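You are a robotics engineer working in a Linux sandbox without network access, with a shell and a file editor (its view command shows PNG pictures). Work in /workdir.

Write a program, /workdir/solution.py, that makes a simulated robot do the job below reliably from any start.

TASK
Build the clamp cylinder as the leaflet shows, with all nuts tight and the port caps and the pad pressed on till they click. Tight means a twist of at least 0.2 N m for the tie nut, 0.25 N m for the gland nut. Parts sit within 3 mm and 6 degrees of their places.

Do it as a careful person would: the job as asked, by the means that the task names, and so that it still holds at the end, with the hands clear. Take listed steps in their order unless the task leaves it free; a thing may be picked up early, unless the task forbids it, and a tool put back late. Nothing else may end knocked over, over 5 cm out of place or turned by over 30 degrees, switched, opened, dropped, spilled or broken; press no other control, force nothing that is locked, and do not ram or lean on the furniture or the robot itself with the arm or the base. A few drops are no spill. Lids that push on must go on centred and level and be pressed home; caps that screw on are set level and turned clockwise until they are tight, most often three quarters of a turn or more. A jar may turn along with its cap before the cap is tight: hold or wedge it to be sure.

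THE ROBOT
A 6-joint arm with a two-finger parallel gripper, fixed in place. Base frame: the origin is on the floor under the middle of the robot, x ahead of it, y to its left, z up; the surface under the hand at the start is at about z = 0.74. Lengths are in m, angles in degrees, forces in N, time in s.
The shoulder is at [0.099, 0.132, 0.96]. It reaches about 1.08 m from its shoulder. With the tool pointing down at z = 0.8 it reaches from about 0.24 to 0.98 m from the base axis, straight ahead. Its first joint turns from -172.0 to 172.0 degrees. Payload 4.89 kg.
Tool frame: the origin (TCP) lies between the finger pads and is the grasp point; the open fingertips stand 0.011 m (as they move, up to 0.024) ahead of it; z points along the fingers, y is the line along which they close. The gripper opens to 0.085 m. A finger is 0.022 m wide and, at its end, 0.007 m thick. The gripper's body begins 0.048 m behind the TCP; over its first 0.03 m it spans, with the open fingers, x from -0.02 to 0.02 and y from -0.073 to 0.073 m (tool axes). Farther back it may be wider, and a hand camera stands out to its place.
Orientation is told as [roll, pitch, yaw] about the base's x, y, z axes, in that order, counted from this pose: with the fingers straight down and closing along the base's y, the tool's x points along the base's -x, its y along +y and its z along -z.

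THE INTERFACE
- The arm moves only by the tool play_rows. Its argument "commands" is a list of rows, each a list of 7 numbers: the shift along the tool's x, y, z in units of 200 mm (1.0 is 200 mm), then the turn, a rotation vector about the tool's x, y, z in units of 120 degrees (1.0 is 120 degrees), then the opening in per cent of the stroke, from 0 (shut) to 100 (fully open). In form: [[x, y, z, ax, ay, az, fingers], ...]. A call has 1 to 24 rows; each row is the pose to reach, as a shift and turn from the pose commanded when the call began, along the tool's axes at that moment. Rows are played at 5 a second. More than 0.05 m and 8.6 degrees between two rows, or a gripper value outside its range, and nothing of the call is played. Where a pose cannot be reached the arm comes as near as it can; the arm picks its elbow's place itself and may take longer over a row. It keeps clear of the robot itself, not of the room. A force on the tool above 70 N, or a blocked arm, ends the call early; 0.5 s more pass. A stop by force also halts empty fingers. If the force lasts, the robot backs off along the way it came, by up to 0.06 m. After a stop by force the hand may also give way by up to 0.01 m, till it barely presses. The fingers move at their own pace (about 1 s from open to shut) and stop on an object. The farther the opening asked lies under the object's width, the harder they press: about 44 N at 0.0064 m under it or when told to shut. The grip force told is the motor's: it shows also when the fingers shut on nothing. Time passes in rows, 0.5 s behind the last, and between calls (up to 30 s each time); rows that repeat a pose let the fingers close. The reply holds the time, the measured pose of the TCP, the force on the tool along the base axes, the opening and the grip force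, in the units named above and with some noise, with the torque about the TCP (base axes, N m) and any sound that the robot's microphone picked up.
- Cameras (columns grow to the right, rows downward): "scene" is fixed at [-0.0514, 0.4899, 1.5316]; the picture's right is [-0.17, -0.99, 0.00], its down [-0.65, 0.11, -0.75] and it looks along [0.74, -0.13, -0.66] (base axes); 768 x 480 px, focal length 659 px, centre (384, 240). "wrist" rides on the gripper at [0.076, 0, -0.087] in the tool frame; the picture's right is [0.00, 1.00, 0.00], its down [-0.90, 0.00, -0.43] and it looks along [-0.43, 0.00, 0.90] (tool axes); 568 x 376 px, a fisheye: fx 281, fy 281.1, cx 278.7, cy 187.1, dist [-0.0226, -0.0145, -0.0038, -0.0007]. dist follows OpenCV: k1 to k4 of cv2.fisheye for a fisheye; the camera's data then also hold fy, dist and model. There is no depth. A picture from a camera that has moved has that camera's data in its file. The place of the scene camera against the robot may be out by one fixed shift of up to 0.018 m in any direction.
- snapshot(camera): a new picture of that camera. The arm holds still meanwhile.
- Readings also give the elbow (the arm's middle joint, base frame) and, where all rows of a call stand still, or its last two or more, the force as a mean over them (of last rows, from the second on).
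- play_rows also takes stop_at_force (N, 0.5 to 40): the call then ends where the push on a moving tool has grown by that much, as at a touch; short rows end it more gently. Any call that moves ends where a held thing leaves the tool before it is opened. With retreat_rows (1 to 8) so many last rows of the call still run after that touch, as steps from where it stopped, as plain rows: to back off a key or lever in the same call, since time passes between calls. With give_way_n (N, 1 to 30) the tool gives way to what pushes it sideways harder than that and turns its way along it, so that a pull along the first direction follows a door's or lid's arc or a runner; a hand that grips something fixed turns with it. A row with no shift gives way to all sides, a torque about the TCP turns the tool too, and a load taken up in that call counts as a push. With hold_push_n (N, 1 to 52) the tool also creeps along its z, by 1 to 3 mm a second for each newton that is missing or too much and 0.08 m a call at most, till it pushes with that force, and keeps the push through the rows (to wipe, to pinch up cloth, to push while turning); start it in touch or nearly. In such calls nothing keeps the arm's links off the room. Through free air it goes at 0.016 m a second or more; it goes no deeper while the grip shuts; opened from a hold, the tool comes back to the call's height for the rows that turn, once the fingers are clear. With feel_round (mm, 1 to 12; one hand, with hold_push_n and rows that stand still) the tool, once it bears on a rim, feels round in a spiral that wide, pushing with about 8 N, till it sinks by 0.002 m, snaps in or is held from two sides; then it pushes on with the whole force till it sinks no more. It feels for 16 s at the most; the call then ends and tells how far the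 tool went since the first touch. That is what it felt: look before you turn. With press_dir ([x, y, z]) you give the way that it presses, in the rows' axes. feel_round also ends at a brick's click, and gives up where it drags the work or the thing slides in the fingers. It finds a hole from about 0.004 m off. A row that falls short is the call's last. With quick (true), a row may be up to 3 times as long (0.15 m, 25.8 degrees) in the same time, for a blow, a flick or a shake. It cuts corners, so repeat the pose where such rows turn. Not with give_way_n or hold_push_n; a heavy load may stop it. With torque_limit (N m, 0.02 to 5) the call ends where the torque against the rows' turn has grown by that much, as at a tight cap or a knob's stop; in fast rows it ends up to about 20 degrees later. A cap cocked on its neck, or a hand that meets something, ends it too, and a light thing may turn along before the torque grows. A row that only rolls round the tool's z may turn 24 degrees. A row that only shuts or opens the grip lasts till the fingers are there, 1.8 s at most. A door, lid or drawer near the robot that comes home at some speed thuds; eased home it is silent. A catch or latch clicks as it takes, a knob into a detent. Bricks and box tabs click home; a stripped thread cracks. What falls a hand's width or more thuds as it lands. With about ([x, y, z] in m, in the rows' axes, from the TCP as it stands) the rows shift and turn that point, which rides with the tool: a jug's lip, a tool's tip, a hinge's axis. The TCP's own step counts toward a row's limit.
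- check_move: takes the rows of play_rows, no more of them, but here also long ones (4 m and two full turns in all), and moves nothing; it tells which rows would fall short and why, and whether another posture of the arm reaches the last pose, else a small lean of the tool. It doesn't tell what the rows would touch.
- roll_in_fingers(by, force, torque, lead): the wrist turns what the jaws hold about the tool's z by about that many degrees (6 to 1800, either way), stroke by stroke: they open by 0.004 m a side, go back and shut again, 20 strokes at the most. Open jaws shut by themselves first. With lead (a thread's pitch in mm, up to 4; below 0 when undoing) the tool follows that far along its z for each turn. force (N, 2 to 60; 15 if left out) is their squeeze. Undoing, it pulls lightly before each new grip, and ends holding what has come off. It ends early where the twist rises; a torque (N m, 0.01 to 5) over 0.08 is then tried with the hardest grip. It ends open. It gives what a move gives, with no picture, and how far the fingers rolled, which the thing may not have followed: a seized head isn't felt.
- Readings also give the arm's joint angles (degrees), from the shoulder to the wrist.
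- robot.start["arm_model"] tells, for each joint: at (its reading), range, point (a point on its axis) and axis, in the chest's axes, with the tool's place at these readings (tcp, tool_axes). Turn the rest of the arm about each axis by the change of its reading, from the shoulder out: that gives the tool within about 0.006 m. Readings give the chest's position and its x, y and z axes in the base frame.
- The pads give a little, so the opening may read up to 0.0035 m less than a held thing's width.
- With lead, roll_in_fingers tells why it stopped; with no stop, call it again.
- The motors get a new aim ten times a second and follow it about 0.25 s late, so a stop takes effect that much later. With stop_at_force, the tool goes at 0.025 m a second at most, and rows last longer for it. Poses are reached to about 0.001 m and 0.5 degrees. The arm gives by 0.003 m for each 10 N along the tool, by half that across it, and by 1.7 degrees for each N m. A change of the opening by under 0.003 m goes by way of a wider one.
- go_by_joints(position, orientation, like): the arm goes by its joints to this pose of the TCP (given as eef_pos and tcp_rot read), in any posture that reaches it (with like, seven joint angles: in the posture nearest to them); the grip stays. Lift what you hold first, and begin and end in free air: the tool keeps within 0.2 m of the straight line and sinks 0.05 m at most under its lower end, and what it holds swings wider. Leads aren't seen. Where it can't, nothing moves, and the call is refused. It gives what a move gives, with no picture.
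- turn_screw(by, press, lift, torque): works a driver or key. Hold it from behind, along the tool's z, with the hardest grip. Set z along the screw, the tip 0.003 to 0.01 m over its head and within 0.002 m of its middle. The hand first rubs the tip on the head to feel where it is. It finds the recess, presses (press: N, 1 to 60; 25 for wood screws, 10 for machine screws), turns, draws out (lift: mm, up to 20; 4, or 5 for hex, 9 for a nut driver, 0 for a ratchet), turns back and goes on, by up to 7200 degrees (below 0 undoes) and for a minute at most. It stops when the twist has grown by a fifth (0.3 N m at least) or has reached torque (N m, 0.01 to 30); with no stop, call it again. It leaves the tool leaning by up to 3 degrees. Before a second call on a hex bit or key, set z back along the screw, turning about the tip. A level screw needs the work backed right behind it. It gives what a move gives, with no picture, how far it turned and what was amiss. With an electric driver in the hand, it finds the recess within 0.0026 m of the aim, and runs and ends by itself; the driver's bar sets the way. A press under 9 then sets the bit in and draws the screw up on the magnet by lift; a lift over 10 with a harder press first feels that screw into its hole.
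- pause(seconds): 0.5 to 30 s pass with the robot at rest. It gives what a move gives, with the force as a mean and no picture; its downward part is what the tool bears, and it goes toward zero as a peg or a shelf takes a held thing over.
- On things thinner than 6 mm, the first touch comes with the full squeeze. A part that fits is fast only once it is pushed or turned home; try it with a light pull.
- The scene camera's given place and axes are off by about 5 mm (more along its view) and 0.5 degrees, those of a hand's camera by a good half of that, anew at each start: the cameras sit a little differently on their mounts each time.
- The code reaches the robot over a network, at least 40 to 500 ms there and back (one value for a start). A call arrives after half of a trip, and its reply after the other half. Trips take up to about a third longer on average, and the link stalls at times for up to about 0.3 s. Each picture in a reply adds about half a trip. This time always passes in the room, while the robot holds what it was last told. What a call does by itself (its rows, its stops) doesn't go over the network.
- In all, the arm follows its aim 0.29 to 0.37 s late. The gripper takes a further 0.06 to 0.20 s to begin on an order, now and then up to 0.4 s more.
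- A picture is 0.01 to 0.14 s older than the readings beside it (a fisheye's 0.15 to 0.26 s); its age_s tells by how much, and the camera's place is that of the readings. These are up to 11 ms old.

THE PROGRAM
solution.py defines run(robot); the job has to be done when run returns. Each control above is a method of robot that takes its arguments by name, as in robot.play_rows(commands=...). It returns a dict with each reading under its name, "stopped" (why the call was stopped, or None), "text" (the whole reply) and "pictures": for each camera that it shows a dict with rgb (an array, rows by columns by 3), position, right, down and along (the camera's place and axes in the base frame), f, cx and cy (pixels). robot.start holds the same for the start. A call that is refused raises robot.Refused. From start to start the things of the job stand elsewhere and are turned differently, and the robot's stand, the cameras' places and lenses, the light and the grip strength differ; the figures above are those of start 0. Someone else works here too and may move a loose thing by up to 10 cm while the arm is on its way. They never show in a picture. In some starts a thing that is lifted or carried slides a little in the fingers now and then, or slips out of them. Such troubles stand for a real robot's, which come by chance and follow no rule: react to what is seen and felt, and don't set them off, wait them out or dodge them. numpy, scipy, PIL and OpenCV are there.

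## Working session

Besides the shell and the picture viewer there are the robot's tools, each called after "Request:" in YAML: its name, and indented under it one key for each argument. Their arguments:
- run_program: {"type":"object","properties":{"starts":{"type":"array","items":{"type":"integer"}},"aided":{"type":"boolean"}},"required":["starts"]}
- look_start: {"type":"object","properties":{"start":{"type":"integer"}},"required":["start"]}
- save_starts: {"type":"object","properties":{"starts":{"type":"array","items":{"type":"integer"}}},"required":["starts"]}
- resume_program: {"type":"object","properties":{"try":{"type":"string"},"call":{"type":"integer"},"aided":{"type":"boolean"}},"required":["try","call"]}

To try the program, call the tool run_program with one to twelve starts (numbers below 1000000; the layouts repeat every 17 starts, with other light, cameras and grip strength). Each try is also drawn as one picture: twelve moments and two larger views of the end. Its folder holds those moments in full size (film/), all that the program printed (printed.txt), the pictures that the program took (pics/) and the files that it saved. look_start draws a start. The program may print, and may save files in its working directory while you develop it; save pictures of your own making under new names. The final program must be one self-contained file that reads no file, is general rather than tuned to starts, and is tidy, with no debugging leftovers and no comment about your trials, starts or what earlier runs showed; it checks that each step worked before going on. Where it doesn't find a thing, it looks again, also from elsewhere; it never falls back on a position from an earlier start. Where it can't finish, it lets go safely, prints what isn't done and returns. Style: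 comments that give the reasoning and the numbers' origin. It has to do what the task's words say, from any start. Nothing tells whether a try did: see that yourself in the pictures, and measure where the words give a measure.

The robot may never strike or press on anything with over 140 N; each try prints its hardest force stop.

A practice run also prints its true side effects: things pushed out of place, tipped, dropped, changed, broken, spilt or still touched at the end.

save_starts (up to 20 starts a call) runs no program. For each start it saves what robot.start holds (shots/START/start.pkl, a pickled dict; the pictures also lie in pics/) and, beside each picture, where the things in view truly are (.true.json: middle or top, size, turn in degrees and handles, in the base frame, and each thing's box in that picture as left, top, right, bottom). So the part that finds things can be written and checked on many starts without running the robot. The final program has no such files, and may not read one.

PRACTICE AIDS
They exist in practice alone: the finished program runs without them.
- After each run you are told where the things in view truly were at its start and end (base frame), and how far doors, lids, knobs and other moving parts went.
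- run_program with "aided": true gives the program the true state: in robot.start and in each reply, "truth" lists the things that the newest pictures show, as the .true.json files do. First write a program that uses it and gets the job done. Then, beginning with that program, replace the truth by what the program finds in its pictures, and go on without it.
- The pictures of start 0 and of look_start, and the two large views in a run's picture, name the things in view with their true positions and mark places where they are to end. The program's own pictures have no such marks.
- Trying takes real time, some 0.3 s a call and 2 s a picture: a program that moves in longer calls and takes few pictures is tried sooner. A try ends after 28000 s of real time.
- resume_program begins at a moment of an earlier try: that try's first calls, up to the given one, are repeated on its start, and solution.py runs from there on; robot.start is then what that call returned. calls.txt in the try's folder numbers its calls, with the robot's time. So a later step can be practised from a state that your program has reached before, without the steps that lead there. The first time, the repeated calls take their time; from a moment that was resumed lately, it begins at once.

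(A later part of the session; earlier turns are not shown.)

```bash
cd /workdir; cat src/b_vision.py
```

```text
# ------------------------------------------------------------------------------------------------ seeing

class View:
    """A picture with its camera.  gap is the gripper's opening, for a picture of the hand camera."""

    def __init__(self, picture, gap=None, mount=Pose(np.zeros(3), np.eye(3))):
        u, _, v = np.linalg.svd(np.array([picture['right'], picture['down'], picture['along']], float).T)
        self.told = Pose(np.array(picture['position'], float), u @ v)
        self.camera = self.told @ mount
        self.focal = np.array([picture['f'], picture.get('fy', picture['f'])])
        self.centre = np.array([picture['cx'], picture['cy']])
        self.fisheye = np.r_[picture['dist'][::-1], 1] if picture.get('model') == 'fisheye' else None
        self.rgb = np.asarray(picture['rgb'])
        rgb = self.rgb.astype(np.float32)
        # The square root evens out the grain between dark and bright places.
        self.image = cv2.GaussianBlur(16 * np.sqrt(rgb + 4), (0, 0), 0.7)
        self.slopes = slopes(self.image)
        self.blurs = {0: self.slopes}
        self.usable = np.ones(rgb.shape[:2], np.uint8)
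        if gap is not None:
            rows, columns = np.indices(rgb.shape[:2])
            self.usable[np.hypot(columns - self.centre[0], rows - self.centre[1]) > 0.97 * self.focal[0]] = 0
            tool = self.told @ CAMERA.inverse()
            for piece in gripper_pieces(gap):
                corners = self.project(tool.world(piece.reshape(-1, 3)))
                cv2.fillConvexPoly(self.usable, cv2.convexHull(np.round(corners).astype(np.int32)), 0)
        self.usable = cv2.erode(self.usable, np.ones((7, 7), np.uint8), borderValue=0) > 0
        self.tint = self._tint(rgb)

    def _tint(self, rgb):
        """Log brightness, red/green and blue/green relative to the bench, which cancels light and colour cast."""
        red, green, blue = np.log(cv2.GaussianBlur(rgb, (0, 0), 0.8) + 6).transpose(2, 0, 1)
        tint = np.dstack([(red + green + blue) / 3, red - green, blue - green])
        # The bench is the commonest beige, and always fills much of the middle of the picture.
        h, w = self.usable.shape
        middle = np.s_[:h * 5 // 6:2, w // 5:w * 4 // 5:2]
        beige = tint[middle][self.usable[middle]]
        beige = beige[(beige[:, 0] > 4) & (np.abs(beige[:, 1] - 0.12) < 0.2) & (np.abs(beige[:, 2] + 0.32) < 0.2)]
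        if len(beige) < 100:
            return tint - np.float32([4.8, 0.12, -0.29])
        counts, a, b = np.histogram2d(beige[:, 1], beige[:, 2], 40, [[-0.08, 0.32], [-0.52, -0.12]])
        i, j = np.unravel_index(cv2.GaussianBlur(counts, (0, 0), 1).argmax(), counts.shape)
        near = np.hypot(beige[:, 1] - a[i] - 0.005, beige[:, 2] - b[j] - 0.005) < 0.03
        return tint - np.median(beige[near], 0)

    def blurred(self, pixels):
        if pixels not in self.blurs:
            self.blurs[pixels] = cv2.GaussianBlur(self.slopes, (0, 0), pixels)
        return self.blurs[pixels]

    def without(self, bodies):
        """The usable pixels that show none of these bodies, or no more than a thin floor."""
        free = np.ones(self.usable.shape, np.uint8)
        for corners in (corners for body in bodies for corners in body.hulls() if np.ptp(corners[:, 2]) > 3.2 * MM):
            cv2.fillConvexPoly(free, cv2.convexHull(np.rint(self.project(corners)).astype(np.int32)), 0)
        return self.usable & (cv2.erode(free, np.ones((7, 7), np.uint8)) > 0)

    def project(self, points):
        q = self.camera.local(points)
        if self.fisheye is None:
            return q[..., :2] / q[..., 2:].clip(1e-3) * self.focal + self.centre
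        side = np.hypot(q[..., 0], q[..., 1]) + 1e-12
        angle = np.arctan2(side, q[..., 2]).clip(0, 1.4)
        return q[..., :2] * (angle * np.polyval(self.fisheye, angle ** 2) / side)[..., None] * self.focal + self.centre

    def on_level(self, pixels, z):
        """Where the rays of these pixels meet the level z."""
        off = (np.asarray(pixels, float) - self.centre) / self.focal
        size = np.linalg.norm(off, axis=-1, keepdims=True) + 1e-12
        angle = np.arctan(size)
        if self.fisheye is not None:
            for _ in range(8):
                angle = size / np.polyval(self.fisheye, angle ** 2)
        ray = np.concatenate([off / size * np.sin(angle), np.cos(angle)], -1) @ self.camera.R.T
        return self.camera.p + ray * (z - self.camera.p[2]) / np.minimum(ray[..., 2:], -0.05)

    def at(self, layer, pixels):
        """The nearest pixels of one of the picture's layers."""
        h, w = self.usable.shape
        return layer[np.rint(pixels[..., 1]).astype(int).clip(0, h - 1),
                     np.rint(pixels[..., 0]).astype(int).clip(0, w - 1)]

    def grain(self, point):
        """The size of a pixel at this point."""
        return np.linalg.norm(point - self.camera.p) / self.focal[0]

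    def edges(self, body, others=(), spacing=2.5):
        """The body's visible edge points, with their pixels and the edges' normals in the picture."""
        points, directions = body.outline(self.camera.p, spacing * self.grain(body.middle))
        pixels = self.project(points)
        seen = self.at(self.usable, pixels)
        for other in others:
            if other is not body and np.linalg.norm(other.middle - body.middle) < 0.25:
                seen[seen] = ~other.hides(points[seen], self.camera.p)
        along = unit(self.project(points + 0.1 * MM * directions) - pixels)
        return points[seen], pixels[seen], along[seen][:, ::-1] * [-1, 1]

    def nearest_edge(self, pixels, normals, reach):
        """Distance along each normal to the best colour step within reach (sub-pixel), and its strength."""
        steps = np.arange(-reach - 1, reach + 1.01, 0.5)
        track = (pixels[:, None] + normals[:, None] * steps[:, None]).T[::-1]
        colours = np.stack([map_coordinates(self.image[..., c], track, order=1, mode='nearest').T for c in range(3)])
        slope = np.linalg.norm(colours[..., 2:] - colours[..., :-2], axis=0)
        left, mid, right, steps = slope[:, :-2], slope[:, 1:-1], slope[:, 2:], steps[2:-2]
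        merit = mid * ((mid >= left) & (mid > right)) * np.exp(-(steps / reach) ** 2)
        best = np.arange(len(pixels)), merit.argmax(1)
        fine = 0.25 * (left - right)[best] / np.minimum((left - 2 * mid + right)[best], -1e-6)
        return steps[best[1]] + fine.clip(-0.25, 0.25), mid[best] * (merit[best] > 0)

    def from_above(self, layer, centre, half, cell):
        """A layer as seen from straight above on the level of centre; rows run along y, columns along x."""
        n = 8 * int(np.ceil(half / cell / 4))
        coarse = (np.arange(-8, n + 8, 8) + 3.5 - n / 2) * cell
        grid = centre + np.stack([*np.meshgrid(coarse, coarse), np.zeros((len(coarse),) * 2)], -1)
        pixels = cv2.resize(self.project(grid).astype(np.float32), None, fx=8, fy=8)[8:-8, 8:-8]
        return cv2.remap(layer.astype(np.float32), pixels, None, cv2.INTER_LINEAR)


def slopes(image):
    """The structure tensor (xx, xy, yy) of a colour picture."""
    dx, dy = cv2.Sobel(image, -1, 1, 0) / 8, cv2.Sobel(image, -1, 0, 1) / 8
    return np.dstack([(dx * dx).sum(2), (dx * dy).sum(2), (dy * dy).sum(2)])


def edginess(tensor, normal):
    """Near 1 for a strong edge with this normal, 0 for a blank place, below 0 for an edge that runs across."""
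    xx, xy, yy = tensor[..., 0], tensor[..., 1], tensor[..., 2]
    across = xx * normal[..., 0] ** 2 + 2 * xy * normal[..., 0] * normal[..., 1] + yy * normal[..., 1] ** 2
    across, along = np.sqrt(across.clip(0)), np.sqrt((xx + yy - across).clip(0))
    return (across - along) / (across + along + 4)  # 4: about three times the grain's slope


def coloured(tint, colour):
    """Which pixels have this colour.  The bench's own ratios vary by only 0.02; the limits lie well outside."""
    light, red, blue = tint[..., 0], tint[..., 1], tint[..., 2]
    if colour == 'bench':
        return (np.abs(red) < 0.06) & (blue > -0.12) & (blue < 0.045 - 0.05 * light.clip(-1, 0)) & (light > -0.9)
    if colour == 'steel':
        return (red > -0.22) & (red < 0.05) & (blue < 0.5) & ((blue > 0.03) | (light > 0.3))
    if colour == 'yellow':
        return (blue < -0.3) & (red > -0.2) & (red < 0.45)
    if colour == 'green':
        return (red < -0.3) & (blue < 0.2)
    if colour == 'blue':
        return (blue > 0.42) & (red < -0.15)
    # Glare takes red and orange straight towards white (-0.1, 0.27), so they are told apart by their way from there.
    return (red > 0.3) & ((blue > 0.2 - 0.58 * red) if colour == 'red' else (blue < 0.23 - 0.4 * red))


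def agreement(views, body, others=()):
    """Mean edginess along the body's visible edges: 0.4 to 0.7 for a true pose, under 0.25 for a wrong one."""
    values = []
    for view in views:
        _, pixels, normals = view.edges(body, others)
        values.append(edginess(view.at(view.slopes, pixels), normals))
    values = np.concatenate(values)
    return values.sum() / (len(values) + 4)


def closeness(views, body, others=()):
    """Like agreement(), but for each picture, and an edge counts only if it is sharp and right on the outline."""
    values = []
    for view in views:
        _, pixels, normals = view.edges(body, others)
        distance, strength = view.nearest_edge(pixels, normals, 2.5)
        merit = edginess(view.at(view.slopes, pixels), normals).clip(0) * (strength > 0) * np.exp(-distance ** 2)
        values.append(merit.sum() / (len(merit) + 4))
    return np.array(values)


def colour_share(views, body, others=()):
    """The share of the body's visible skin, on the faces and the wall, that has its colour."""
    points, around = [], heading(ALL_ROUND)
    for _, (_, _, radius, bore, bottom, top) in body.kind.solids[:1 if body.standing else 2]:
        points += [around * (radius + max(bore, radius / 2)) / 2 + Z * z for z in (bottom, top)]
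        if body.kind.colour != 'steel' or body.lying:  # an upright steel wall mirrors the bench
            points.append(around * radius + Z * (bottom + top) / 2)
    points = body.pose.world(np.vstack(points))
    values = [np.zeros(1)]
    for view in views:
        pixels = view.project(points)
        seen = view.at(view.usable, pixels)
        for other in (body, *others):
            seen &= ~other.hides(points, view.camera.p)
        values.append(coloured(view.at(view.tint, pixels[seen]), body.kind.colour))
    return np.concatenate(values).mean()


def shows(views, body, others=()):
    """Whether the pictures show a body that has been fitted to them.  A lying one has fewer sharp edges to show."""
    edges, colour = (0.18, 0.4) if body.lying else (0.27, 0.3)
    return body.score > edges and colour_share(views, body, others) > colour


def moved(body, step, axes):
    """The body shifted by step[:3] and turned about its middle by step[3:], both along the given axes."""
    return Body(body.kind, body.pose.turned(axes @ step[3:], body.middle).shifted(axes @ step[:3]), body.score)


def robust_step(residuals, slopes_, prior, scale):
    """One Gauss-Newton step with Cauchy weights; prior is where the parameters stand, in units of their doubt."""
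    step = np.zeros(len(prior))
    for _ in range(8):
        weighted = slopes_.T / (1 + ((residuals + slopes_ @ step) / scale) ** 2)
        step = -np.linalg.solve(weighted @ slopes_ + np.eye(len(prior)), weighted @ residuals + prior)
    return step


def edge_equations(view, body, others, reach):
    """Edge points, their normals scaled by how much each is trusted, and their misfits in the same scale."""
    points, pixels, normals = view.edges(body, others)
    distance, strength = view.nearest_edge(pixels, normals, reach)
    trust = np.where(strength > 3, np.minimum(strength / 15, 1), 0)
    return points, pixels, normals * trust[:, None], -distance * trust


def fit(views, body, doubt, others=(), axes=np.eye(3), reaches=(4, 2.5, 1.5, 1.5)):
    """Moves the body onto the pictures' edges.  doubt: how far (mm, degrees) it may be off along each axis."""
    doubt = np.asarray(doubt) * [MM, MM, MM, DEG, DEG, DEG]
    others = [other for other in others if other is not body]
    total = np.zeros(6)
    for reach in reaches:
        now = moved(body, total * doubt, axes)
        rows, misfits = [], []
        for view in views:
            points, pixels, normals, misfit = edge_equations(view, now, others, reach)
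            motions = list(axes.T) + [np.cross(axis, points - now.middle) for axis in axes.T]
            rows.append(np.stack([((view.project(points + 1e-5 * m) - pixels) * normals).sum(1) / 1e-5
                                  for m in motions], 1) * doubt)
            misfits.append(misfit)
        # Neighbouring points share their errors, so each counts as if it were good to only 1.5 pixels.
        total += robust_step(np.concatenate(misfits) / 1.5, np.vstack(rows) / 1.5, total, reach / 6)
    result = moved(body, total * doubt, axes)
    result.score = agreement(views, result, others)
    return result


def best_shift(views, body, shifts, others=(), blur=0.0):
    """The body at that one of the shifts where its edges agree best.  With blur, edges so far off still count."""
    total, count = np.zeros(len(shifts)), 4
    for view in views:
        points, _, normals = view.edges(body, others, 4)
        tensor = view.blurred(round(blur / view.grain(body.middle)))
        total += edginess(view.at(tensor, view.project(points + shifts[:, None])), normals).sum(1)
        count += len(points)
    return Body(body.kind, body.pose.shifted(shifts[total.argmax()]), total.max() / count)


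def lattice(a, b, half, step):
    """Shifts along directions a and b, up to half in each."""
    t = np.arange(-half, half + step / 2, step)
    return (t[:, None, None] * a + t[:, None] * b).reshape(-1, 3)


def calibrate(views, base):
    """Fits the hand camera's mounting error and the base's pose together; returns both."""
    mount = Pose(np.zeros(3), np.eye(3))
    # Doubts from the data sheet (3 mm, more along the view, 0.3 degrees); the base stands level on the bench.
    doubt = np.array([3 * MM, 3 * MM, 5 * MM] + [0.3 * DEG] * 3 + [20 * MM, 20 * MM, 1 * MM, 5 * DEG])
    total, first = np.zeros(10), base
    # At first the pictures disagree by more than an edge search reaches, so each gets a match of its own.
    matches = [fit([view], best_shift([view], base, lattice(X, Y, 27 * MM, 1.5 * MM)), (5, 5, 15, 0, 0, 2))
               for view in views]
    for reach in (2.5, 6, 4, 2.5, 1.5, 1.5):
        rows, misfits = [], []
        for view, match in zip(views, matches):
            points, found, normals, misfit = edge_equations(view, match, (), reach)
            points = base.pose.world(match.pose.local(points))
            pixels = view.project(points)
            axes = view.camera.R.T
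            motions = (list(-axes) + [np.cross(-axis, points - view.camera.p) for axis in axes]
                       + [X, Y, Z, np.cross(Z, points - base.middle)])
            rows.append(np.stack([((view.project(points + 1e-5 * m) - pixels) * normals).sum(1) / 1e-5
                                  for m in motions], 1) * doubt)
            misfits.append(misfit + ((pixels - found) * normals).sum(1))
        total += robust_step(np.concatenate(misfits) / 3, np.vstack(rows) / 3, total, reach / 12)
        values = total * doubt
        mount = Pose(values[:3], turn(values[3:6]))
        base = moved(first, np.r_[values[6:9], 0, 0, values[9]], np.eye(3))
        matches = [base] * len(views)
        for view in views:
            view.camera = view.told @ mount
    base.score = agreement(views, base)
    return mount, base


def rims(view, kind, centre, half, count):
    """Places of the foot, within half of centre, where a ring like the kind's upper rim shows."""
    _, _, radius, bore, _, top = kind.solids[0][1]
    cell = max(0.8 * view.grain(centre), half / 320)
    level = centre + Z * top
    tensor = slopes(view.from_above(view.image, level, half, cell)) * np.float32((view.grain(centre) / cell) ** 2)
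    tensor *= view.from_above(view.usable, level, half, cell)[..., None] > 0.99
    merit = np.zeros(tensor.shape[:2], np.float32)
    radii = [radius, bore] if bore else [radius]
    for normal in heading(np.arange(10) * 18 * DEG)[:, :2]:
        edge = edginess(tensor, normal.astype(np.float32))
        for r in radii + [-r for r in radii]:
            merit += cv2.warpAffine(edge, np.c_[np.eye(2), normal * r / cell], edge.shape[::-1]) / (20 * len(radii))
    size = 2 * int(radius / cell) + 1
    paint = view.from_above(coloured(view.tint, kind.colour), level, half, cell)
    merit *= (cv2.blur(paint, (size, size)) * 6).clip(0, 1)
    rows, columns = np.nonzero((merit == cv2.dilate(merit, np.ones((size, size), np.uint8))) & (merit > 0.15))
    order = np.argsort(-merit[rows, columns])[:count]
    return centre + np.c_[columns - len(merit) / 2, rows - len(merit) / 2, 0 * rows][order] * cell


ON_BENCH = (5, 5, 0, 0, 0, 0)


def settle_standing(views, kind, place, others=()):
    """The best fit of a part that stands upright near this place."""
    if kind.round:
        return fit(views, Body(kind, upright(place)), ON_BENCH, others, reaches=(3, 2, 1.5))
    # The square plate fits in four ways; the whole outline and the port's coloured collar tell them apart.
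    turns = [Body(kind, upright(place, yaw)) for yaw in np.arange(0, 180 if kind is BASE else 90, 4) * DEG]
    body = fit(views, max(turns, key=lambda b: agreement(views[:1], b)), (5, 5, 0, 0, 0, 5), others)
    _, (x, _, radius, _, _, top) = kind.solids[-2]
    collar = heading(np.arange(12) * 30 * DEG) * 0.8 * radius + [x, 0, top]
    options = []
    for quarter in range(0, 4, 2 if kind is BASE else 1):
        option = moved(body, np.r_[0, 0, 0, 0, 0, quarter * 90 * DEG], np.eye(3))
        option.score = agreement(views, option, others)
        paint = np.mean([coloured(view.at(view.tint, view.project(option.pose.world(collar))),
                                  'blue' if kind is BASE else 'red') for view in views])
        options.append((option.score + 0.3 * paint, option))
    return fit(views, max(options, key=lambda option: option[0])[1], (2, 2, 0, 0, 0, 2), others, reaches=(2, 1.5))


def on_plate(views, body):
    """Whether the ring that was found has a plate round it, as the head's neck and the base's spigot have."""
    plate = body.kind.solids[1][1]
    points = body.pose.world(heading(np.arange(24) * 15 * DEG) * 0.8 * plate[3] + Z * plate[5])
    bench = [view.at(coloured(view.tint, 'bench'), pixels)[view.at(view.usable, pixels)]
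             for view in views for pixels in [view.project(points)]]
    return np.concatenate([[True], *bench]).mean() < 0.3


def find_standing(views, kind, centre, half, others=(), count=8):
    """Parts of this kind that stand upright on the level of centre, the best first."""
    places = []
    for view in views:
        for place in rims(view, kind, centre, half, count):
            if all(np.linalg.norm(place - known) > 6 * MM for known in places):
                places.append(place)
    found = []
    for place in places:
        first = Body(kind, upright(place))
        if colour_share(views, first, others) < 0.3 or not (kind.round or on_plate(views, first)):
            continue
        nearest_first = sorted(views, key=lambda view: -len(view.edges(first)[0]))
        body = settle_standing(nearest_first, kind, place, others)
        if body.score > 0.2 and colour_share(views, body, others) > 0.4:
            found.append(body)
    return sorted(found, key=lambda body: -body.score)


def identify(views, kind, grounds, others):
    """The best fit of a thing that rests on one of these points, in any way."""
    shifts = grounds - grounds[len(grounds) // 2]
    fits = []
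    for tilt in kind.rests:
        guesses = [best_shift(views, resting(kind, grounds[len(grounds) // 2], tilt * DEG, yaw * DEG), shifts, others,
                              max(0.75 * MM, kind.height / 60))
                   for yaw in range(0, 360 if tilt % 180 or not kind.round else 1, 10)]
        fits += [fit(views, guess, (3, 3, 0, 0, 0, 8), others)
                 for guess in sorted(guesses, key=lambda guess: -guess.score)[:6]]
    return max(fits, key=lambda body: closeness(views, body, others).sum())


def find_tray(views, centre, others):
    """The scrap tray in a list, which is empty if it is not seen.  It is the only wide red thing on the bench."""
    half, cell = 0.6, 5 * MM
    red = sum(view.from_above(coloured(view.tint, 'red') & view.usable, centre + Z * 14 * MM, half, cell)
              for view in views)
    red = cv2.GaussianBlur(red, (0, 0), 30 * MM / cell)
    row, column = np.unravel_index(red.argmax(), red.shape)
    middle = centre + (np.array([column, row, len(red) / 2]) - len(red) / 2) * cell
    tray = identify(views, TRAY, middle + lattice(X, Y, 15 * MM, 1.5 * MM), others)
    return [tray] if red.max() > 0.4 and tray.score > 0.25 else []
```

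```bash
cd /workdir; cat src/c_arm.py
```

```text
# ------------------------------------------------------------------------------------------------ moving

DOWN = np.diag([-1.0, 1.0, -1.0])  # the tool's axes at roll = pitch = yaw = 0
ROLL_LIMIT = 165 * DEG             # the last joint turns 175 degrees either way


class Arm:
    """Moves the tool by absolute poses, and knows which of them the joints can reach."""

    def __init__(self, robot):
        self.robot = robot
        self.reading = robot.start
        self.aim = self.pose  # the commanded pose, from which the rows of a call count
        self.opening = min(self.gap, STROKE)
        self.bite = 0.0       # the gap between the fingers while they carry a part, else 0
        self.sounds = ''
        model = robot.start['arm_model']
        joints, side = np.array(model['point']), np.array(model['axis'][1])
        self.shoulder = joints[0] + robot.start['chest position']
        self.upper_arm, self.forearm = (np.linalg.norm(np.cross(joints[b] - joints[a], side))
                                        for a, b in ((1, 3), (3, 4)))
        self.offset = side @ (joints[5] - joints[0])
        self.wrist = np.linalg.norm(np.cross(joints[6] - joints[5], model['axis'][6]))
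        self.hand = (model['tcp'] - joints[5]) @ model['axis'][6]

    @property
    def pose(self):
        roll, pitch, yaw = np.array(self.reading['tcp_rot']) * DEG
        return Pose(np.array(self.reading['eef_pos']), turn(Z * yaw) @ turn(Y * pitch) @ turn(X * roll) @ DOWN)

    @property
    def gap(self):
        return self.reading['finger_gap']

    def side(self, p, pointing):
        """The direction of the shoulder's, elbow's and first wrist joint's axes."""
        wrist = (p - pointing * self.hand - self.shoulder)[:2]
        return heading(bearing(wrist) - np.arcsin(min(1, self.offset / np.linalg.norm(wrist))) + np.pi / 2)

    def roll(self, pose):
        """The last joint's angle."""
        side = self.side(pose.p, pose.R[:, 2])
        return np.arctan2(side @ pose.R[:, 0], side @ pose.R[:, 1])

    def rolled(self, p, pointing, roll):
        """The pose at p with the fingers pointing that way and the last joint at this angle."""
        x = unit(np.cross(self.side(p, pointing), pointing))
        return Pose(p, np.c_[x, np.cross(pointing, x), pointing] @ turn(Z * roll))

    def links(self, pose):
        """Points on the undersides of the wrist and forearm, or None where the joints can't take the pose."""
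        pointing = pose.R[:, 2]
        side = self.side(pose.p, pointing)
        last = pose.p - pointing * self.hand
        middle = last - unit(np.cross(pointing, side)) * self.wrist
        first = middle - side * self.offset
        span = np.linalg.norm(first - self.shoulder)
        # 8 mm short of a straight elbow, where the arm would lose its stiffness.
        if not 0.2 < span < self.upper_arm + self.forearm - 8 * MM or abs(self.roll(pose)) > ROLL_LIMIT:
            return None
        along = (span ** 2 + self.upper_arm ** 2 - self.forearm ** 2) / (2 * span)
        out = unit(first - self.shoulder)
        elbow = self.shoulder + out * along + np.cross(out, side) * np.sqrt(self.upper_arm ** 2 - along ** 2)
        # Leaning back by 16 degrees, the upper arm would meet the robot's body.
        if np.cross(elbow - self.shoulder, Z) @ side > self.upper_arm * np.sin(12 * DEG):
            return None
        spine = np.vstack([np.linspace(a, b, n) for a, b, n in
                           ((last, middle, 4), (middle, first - side * 0.03, 5), (first, elbow, 12))])
        return (spine[:, None] + 0.055 * unit(np.vstack([-Z, heading(np.arange(8) * 45 * DEG) - 0.7 * Z]))
                ).reshape(-1, 3)

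    def reaches(self, pose):
        return self.links(pose) is not None

    def line(self, a, b, step=45 * MM):
        """Poses from a to b, one for each row; the last joint never passes its end."""
        rolls = self.roll(a), self.roll(b)
        n = max(1, int(np.ceil(np.linalg.norm(b.p - a.p) / step - 1e-6)))
        while True:
            poses = [self.rolled(a.p + t * (b.p - a.p), unit(a.R[:, 2] + t * (b.R[:, 2] - a.R[:, 2])),
                                 rolls[0] + t * (rolls[1] - rolls[0])) for t in np.arange(n + 1) / n]
            worst = max(np.linalg.norm(turn_of(u.R.T @ v.R)) for u, v in zip(poses, poses[1:]))
            if worst < 8.4 * DEG:  # a row may turn 8.6 degrees
                return poses[1:]
            n = max(n + 1, int(n * worst / (8.4 * DEG)))

    def call(self, control, **arguments):
        """Runs one of the robot's controls, and returns why it stopped, or ''."""
        try:
            self.reading = getattr(self.robot, control)(**arguments)
        except self.robot.Refused as refusal:
            raise Trouble(f'the robot refused a move ({refusal})') from refusal
        self.sounds += ' '.join(line for line in self.reading['text'].splitlines() if 'heard' in line)
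        if control != 'pause':
            self.aim = self.pose
        stopped = self.reading['stopped'] or ''
        if self.bite and (self.gap < self.bite - 4 * MM or 'left the' in stopped):
            raise Trouble('it slipped out of the fingers')
        return stopped

    def play(self, poses, opening=None, **options):
        """Plays the poses as rows, with one opening or one for each, and returns why that stopped, or ''."""
        openings = np.broadcast_to(self.opening if opening is None else opening, len(poses)).clip(0, STROKE)
        self.opening = openings[-1]
        for first in range(0, len(poses), 24):
            start, batch = self.aim, poses[first:first + 24]
            steps = [start.inverse() @ pose for pose in batch]
            rows = [np.r_[step.p / 0.2, turn_of(step.R) / (120 * DEG), 100 * gap / STROKE].round(7).tolist()
                    for step, gap in zip(steps, openings[first:])]
            stopped = self.call('play_rows', commands=rows, **options)
            # The robot does not tell its aim: it is the last row, or after a touch the nearest point of the rows'
            # line, or after anything else the measured pose.
            if "on the row's line" in stopped and 'stop_at_force' in options:
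                way = unit(batch[-1].p - start.p)
                self.aim = Pose(start.p + way * ((self.pose.p - start.p) @ way), start.R)
            if stopped or 'out of reach' in self.reading['text']:
                return stopped or 'fell short'
            if 'hold_push_n' not in options:
                self.aim = batch[-1]
        return ''

    def go(self, *poses, opening=None, step=45 * MM):
        """Through free air by way of these poses.  Each is repeated, as the arm lags and would cut the corner."""
        rows, last = [], self.aim
        for pose in poses:
            rows += self.line(last, pose, step) + [pose]
            last = pose
        stopped = self.play(rows, opening)
        if stopped:
            raise Trouble(f'a move through free air ended early ({stopped})')
        # Fast moves end up to 1.7 mm off their aim; anything more has crept into the bookkeeping at a stop.
        if np.linalg.norm(self.pose.p - last.p) > 3 * MM:
            self.aim = self.pose

    def go_exactly(self, pose):
        """Slow rows end within 0.5 mm and 0.2 degrees of their aim, so what is left shows where the aim truly is."""
        for _ in range(4):
            self.go(pose, step=2 * MM)
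            miss, tilt = self.pose.p - pose.p, turn_of(self.pose.R @ pose.R.T)
            if np.hypot(*miss[:2]) < 0.7 * MM and abs(miss[2]) < MM and np.linalg.norm(tilt) < 0.5 * DEG:
                break
            self.aim = Pose(pose.p + 0.7 * miss, turn(0.7 * tilt) @ pose.R)

    def feel(self, shift, force, step=2 * MM):
        """Moves by the shift until something pushes back with this force; returns whether it did."""
        n = max(1, int(np.ceil(np.linalg.norm(shift) / step)))
        poses = [self.aim.shifted(shift * (i + 1) / n) for i in range(n)]
        return bool(self.play(poses + poses[-1:], stop_at_force=force))

    def rolls(self, angle, step):
        """Rows that turn the tool about its own axis, clockwise as seen from above."""
        n = max(1, int(np.ceil(abs(angle) / step)))
        return [Pose(self.aim.p, self.aim.R @ turn(Z * angle * (i + 1) / n)) for i in range(n)]

    def roll_by(self, angle, step, **options):
        poses = self.rolls(angle, step)
        return self.play(poses + poses[-1:], **options)

    def regrip(self, pose, wide, tight):
        """Opens, rolls to a pose on the same axis, and shuts.  A row that only rolls may turn 24 degrees."""
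        rolls = self.rolls(self.roll(pose) - self.roll(self.aim), 23.9 * DEG)
        poses = [self.aim, *rolls, *self.line(rolls[-1], pose), pose, pose, pose]
        stopped = self.play(poses, [wide] * (len(poses) - 1) + [tight])
        if stopped:
            raise Trouble(f'the fingers did not get round the nut ({stopped})')

    def grip(self, opening):
        self.bite = 0.0
        self.play([self.aim] * 2, opening)

    def relax(self):
        """Aims at where the tool is, so that it does not spring when the fingers open."""
        self.play([self.pose] * 2)


@cache
def hand_points(gap):
    """Points on the hand's skin, in the tool frame."""
    pieces = gripper_pieces(gap)
    # The camera and the housing opposite it, sized from the scene camera's pictures.
    for half, profile in ((16, [(40, -100), (72, -78), (100, -92), (88, -122)]),
                          (14, [(-36, -60), (-61, -60), (-61, -108), (-36, -108)])):
        pieces.append(np.array([[(x, y, z) for x, z in profile] for y in (-half, half)]) * MM)
    points = [heading(np.arange(24) * 15 * DEG) * 38 * MM - Z * z * MM for z in (78, 110, 150, 190)]
    for near, far in pieces:
        for share in (0, 0.5, 1):
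            ring = near + share * (far - near)
            points += [np.linspace(a, b, 2 + int(np.linalg.norm(b - a) / (6 * MM)))[1:]
                       for a, b in zip(ring, np.roll(ring, 1, 0))]
    return np.vstack(points)


class Bench:
    """A height map of the bench: the known parts by their shapes, all else by where no bare bench was seen."""
    CELL = 2.5 * MM
    HALF = 0.7
    MARGINS = np.array([2.5, 5, 7.5, 12.5, 20]) * MM
    BIG = (70 * MM / CELL) ** 2  # cells of a patch that is too big to be one of the small parts
    LEVELS = (0, 16 * MM)        # the steel blocks stand on feet this high, so that the bench shows under them

    def __init__(self, centre):
        self.centre = centre
        self.n = int(2 * self.HALF / self.CELL)
        self.seen = np.zeros((len(self.LEVELS), 3, self.n, self.n), bool)  # as bare, hidden and covered
        self.trodden = np.zeros((self.n, self.n), bool)                    # where a known body has stood
        self.unknown = self.heights = self.layers = None

    def cells(self, points):
        return np.rint((points - self.centre)[..., :2] / self.CELL + self.n / 2).astype(np.int32).clip(0, self.n - 1)

    def tops(self, bodies):
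        """The heights of these bodies over the bench."""
        layer = np.zeros((self.n, self.n), np.float32)
        for corners in (corners for body in bodies for corners in body.hulls()):
            hull = cv2.convexHull(self.cells(corners))
            x, y, w, h = cv2.boundingRect(hull)
            top = corners[:, 2].max() - self.centre[2]
            patch = cv2.fillConvexPoly(np.zeros((h, w), np.float32), hull - [x, y], top)
            np.maximum(layer[y:y + h, x:x + w], patch, out=layer[y:y + h, x:x + w])
        return layer

    def learn(self, views, bodies):
        """Notes where these pictures show bare bench, a known body in front of it, or something else."""
        for view in views:
            bare = cv2.erode(np.uint8(coloured(view.tint, 'bench') & view.usable), np.ones((2, 2), np.uint8))
            bare &= patch_sizes(bare) > 2500  # the leaflet's pictures have small beige patches
            free = view.without(bodies)
            for level, maps in zip(self.LEVELS, self.seen):
                for cells, pixels in zip(maps, (bare, view.usable & ~free, free > bare)):
                    cells |= view.from_above(pixels, self.centre + Z * level, self.HALF, self.CELL) > 0.9
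        self.trodden |= cv2.dilate(self.tops(bodies), disc(3)) > 0
        taken = np.max([self.taken(*maps) for maps in self.seen], 0) * (self.tops(bodies) == 0)
        # It all counts as rising away from the base like the leaflet, which leans back at 57 degrees and is 265 mm
        # high, and further out than the leaflet as at least 70 mm high, like the steel blocks.
        least = 0.07 * (np.hypot(*(np.indices(taken.shape) - self.n / 2)) * self.CELL > 0.3)
        rays = cv2.warpPolar(taken, (self.n, 1440), (self.n / 2,) * 2, self.n, cv2.WARP_FILL_OUTLIERS)
        depth = cv2.warpPolar(rays.cumsum(1), taken.shape, (self.n / 2,) * 2, self.n,
                              cv2.WARP_INVERSE_MAP | cv2.WARP_FILL_OUTLIERS) * self.CELL
        self.unknown = np.float32(taken * (0.012 + 1.6 * cv2.dilate(depth, disc(3))).clip(least, 0.265))

    def taken(self, bare, hidden, covered):
        """Where there is something that is not a known body.  Specks are grain, scratches or shadows, and what is
        hidden is taken to be like the nearest thing that is seen."""
        taken = cv2.morphologyEx(np.uint8(~bare & ~self.trodden & (covered | ~hidden)), cv2.MORPH_OPEN, disc(2))
        to_big, to_bare = (cv2.distanceTransform(np.uint8(~cells), cv2.DIST_L2, 3)
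                           for cells in (patch_sizes(taken) > self.BIG, bare))
        return cv2.morphologyEx(np.float32(taken | (to_big < to_bare)), cv2.MORPH_CLOSE, disc(8))

    def odd_spots(self, views, colours, bodies, near):
        """Points on the open bench where all pictures show a small thing that no known body explains; the clearest
        and nearest first."""
        self.build(bodies, self.centre[2] + 3 * MM)  # the tray's floor is open, too
        level, window = self.centre + Z * 10 * MM, (9, 9)
        open_ = cv2.erode(np.uint8(patch_sizes(self.heights > 0) < self.BIG), disc(1))  # a small one may be the part
        least, painted, count = np.ones(open_.shape, np.float32), 0, 0
        for view in views:
            free = view.without(bodies)
            paint = free & np.any([coloured(view.tint, colour) for colour in colours], 0)
            seen, paint, tensor = (view.from_above(layer, level, self.HALF, self.CELL)
                                   for layer in (free, paint, view.blurred(1) * free[..., None]))
            xx, xy, yy = cv2.blur(tensor * open_[..., None], window).transpose(2, 0, 1)
            # Edges in two directions: neither glare nor the straight edge of a big thing has them.
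            corner = np.sqrt(((xx + yy) / 2 - np.hypot((xx - yy) / 2, xy)).clip(0))
            in_view = cv2.blur(seen, window) > 0.5
            least = np.where(in_view, np.minimum(least, corner / (corner + 4)), least)
            painted = np.maximum(painted, in_view * cv2.blur(paint * open_, window))
            count = count + in_view
        merit = least * (4 * painted).clip(0, 1) * (count / 2).clip(0, 1)
        rows, columns = np.nonzero((merit == cv2.dilate(merit, disc(10))) & (merit > 0.2))
        spots = self.centre + np.c_[columns - self.n / 2, rows - self.n / 2, 0 * rows] * self.CELL
        return list(spots[np.argsort(0.6 * np.linalg.norm((spots - near)[:, :2], axis=1) - merit[rows, columns])])

    def open_among(self, points):
        """Those of the points that are not under a big unknown thing."""
        x, y = self.cells(points).T
        return points[cv2.dilate(np.uint8(patch_sizes(self.unknown > 0) > self.BIG), disc(1))[y, x] == 0]

    def under(self, point, bodies):
        """The point on the bench, or on the body that stands there.  Thin walls and rods don't count."""
        x, y = self.cells(point)
        return np.r_[point[:2], self.centre[2] + cv2.erode(self.tops(bodies), disc(2))[y, x]]

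    def build(self, bodies, floor=0.0):
        """Makes the map for these bodies.  What is no higher than the floor, a level, counts as bench."""
        self.heights = np.maximum(self.unknown, self.tops(bodies))
        self.heights[self.heights < floor - self.centre[2] + MM] = 0
        self.layers = [cv2.dilate(self.heights, disc(round(margin / self.CELL))) for margin in self.MARGINS]

    def room(self, points, aloft=False):
        """The widest of the margins that the points keep from all things, and if aloft from the bench itself, or 0."""
        x, y = self.cells(points).T
        z = points[:, 2] - self.centre[2]
        room = 0.0
        for margin, layer in zip(self.MARGINS, self.layers):
            if np.any((z < layer[y, x] + margin) & (aloft | (layer[y, x] > 0))):
                break
            room = margin
        return room


def patch_sizes(mask):
    """For each cell of the mask, how many cells hang together with it; 0 outside the mask."""
    _, patches = cv2.connectedComponents(np.uint8(mask))
    return np.bincount(patches.ravel())[patches] * (patches > 0)


def disc(radius):
    return cv2.getStructuringElement(cv2.MORPH_ELLIPSE, (2 * radius + 1,) * 2)
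```

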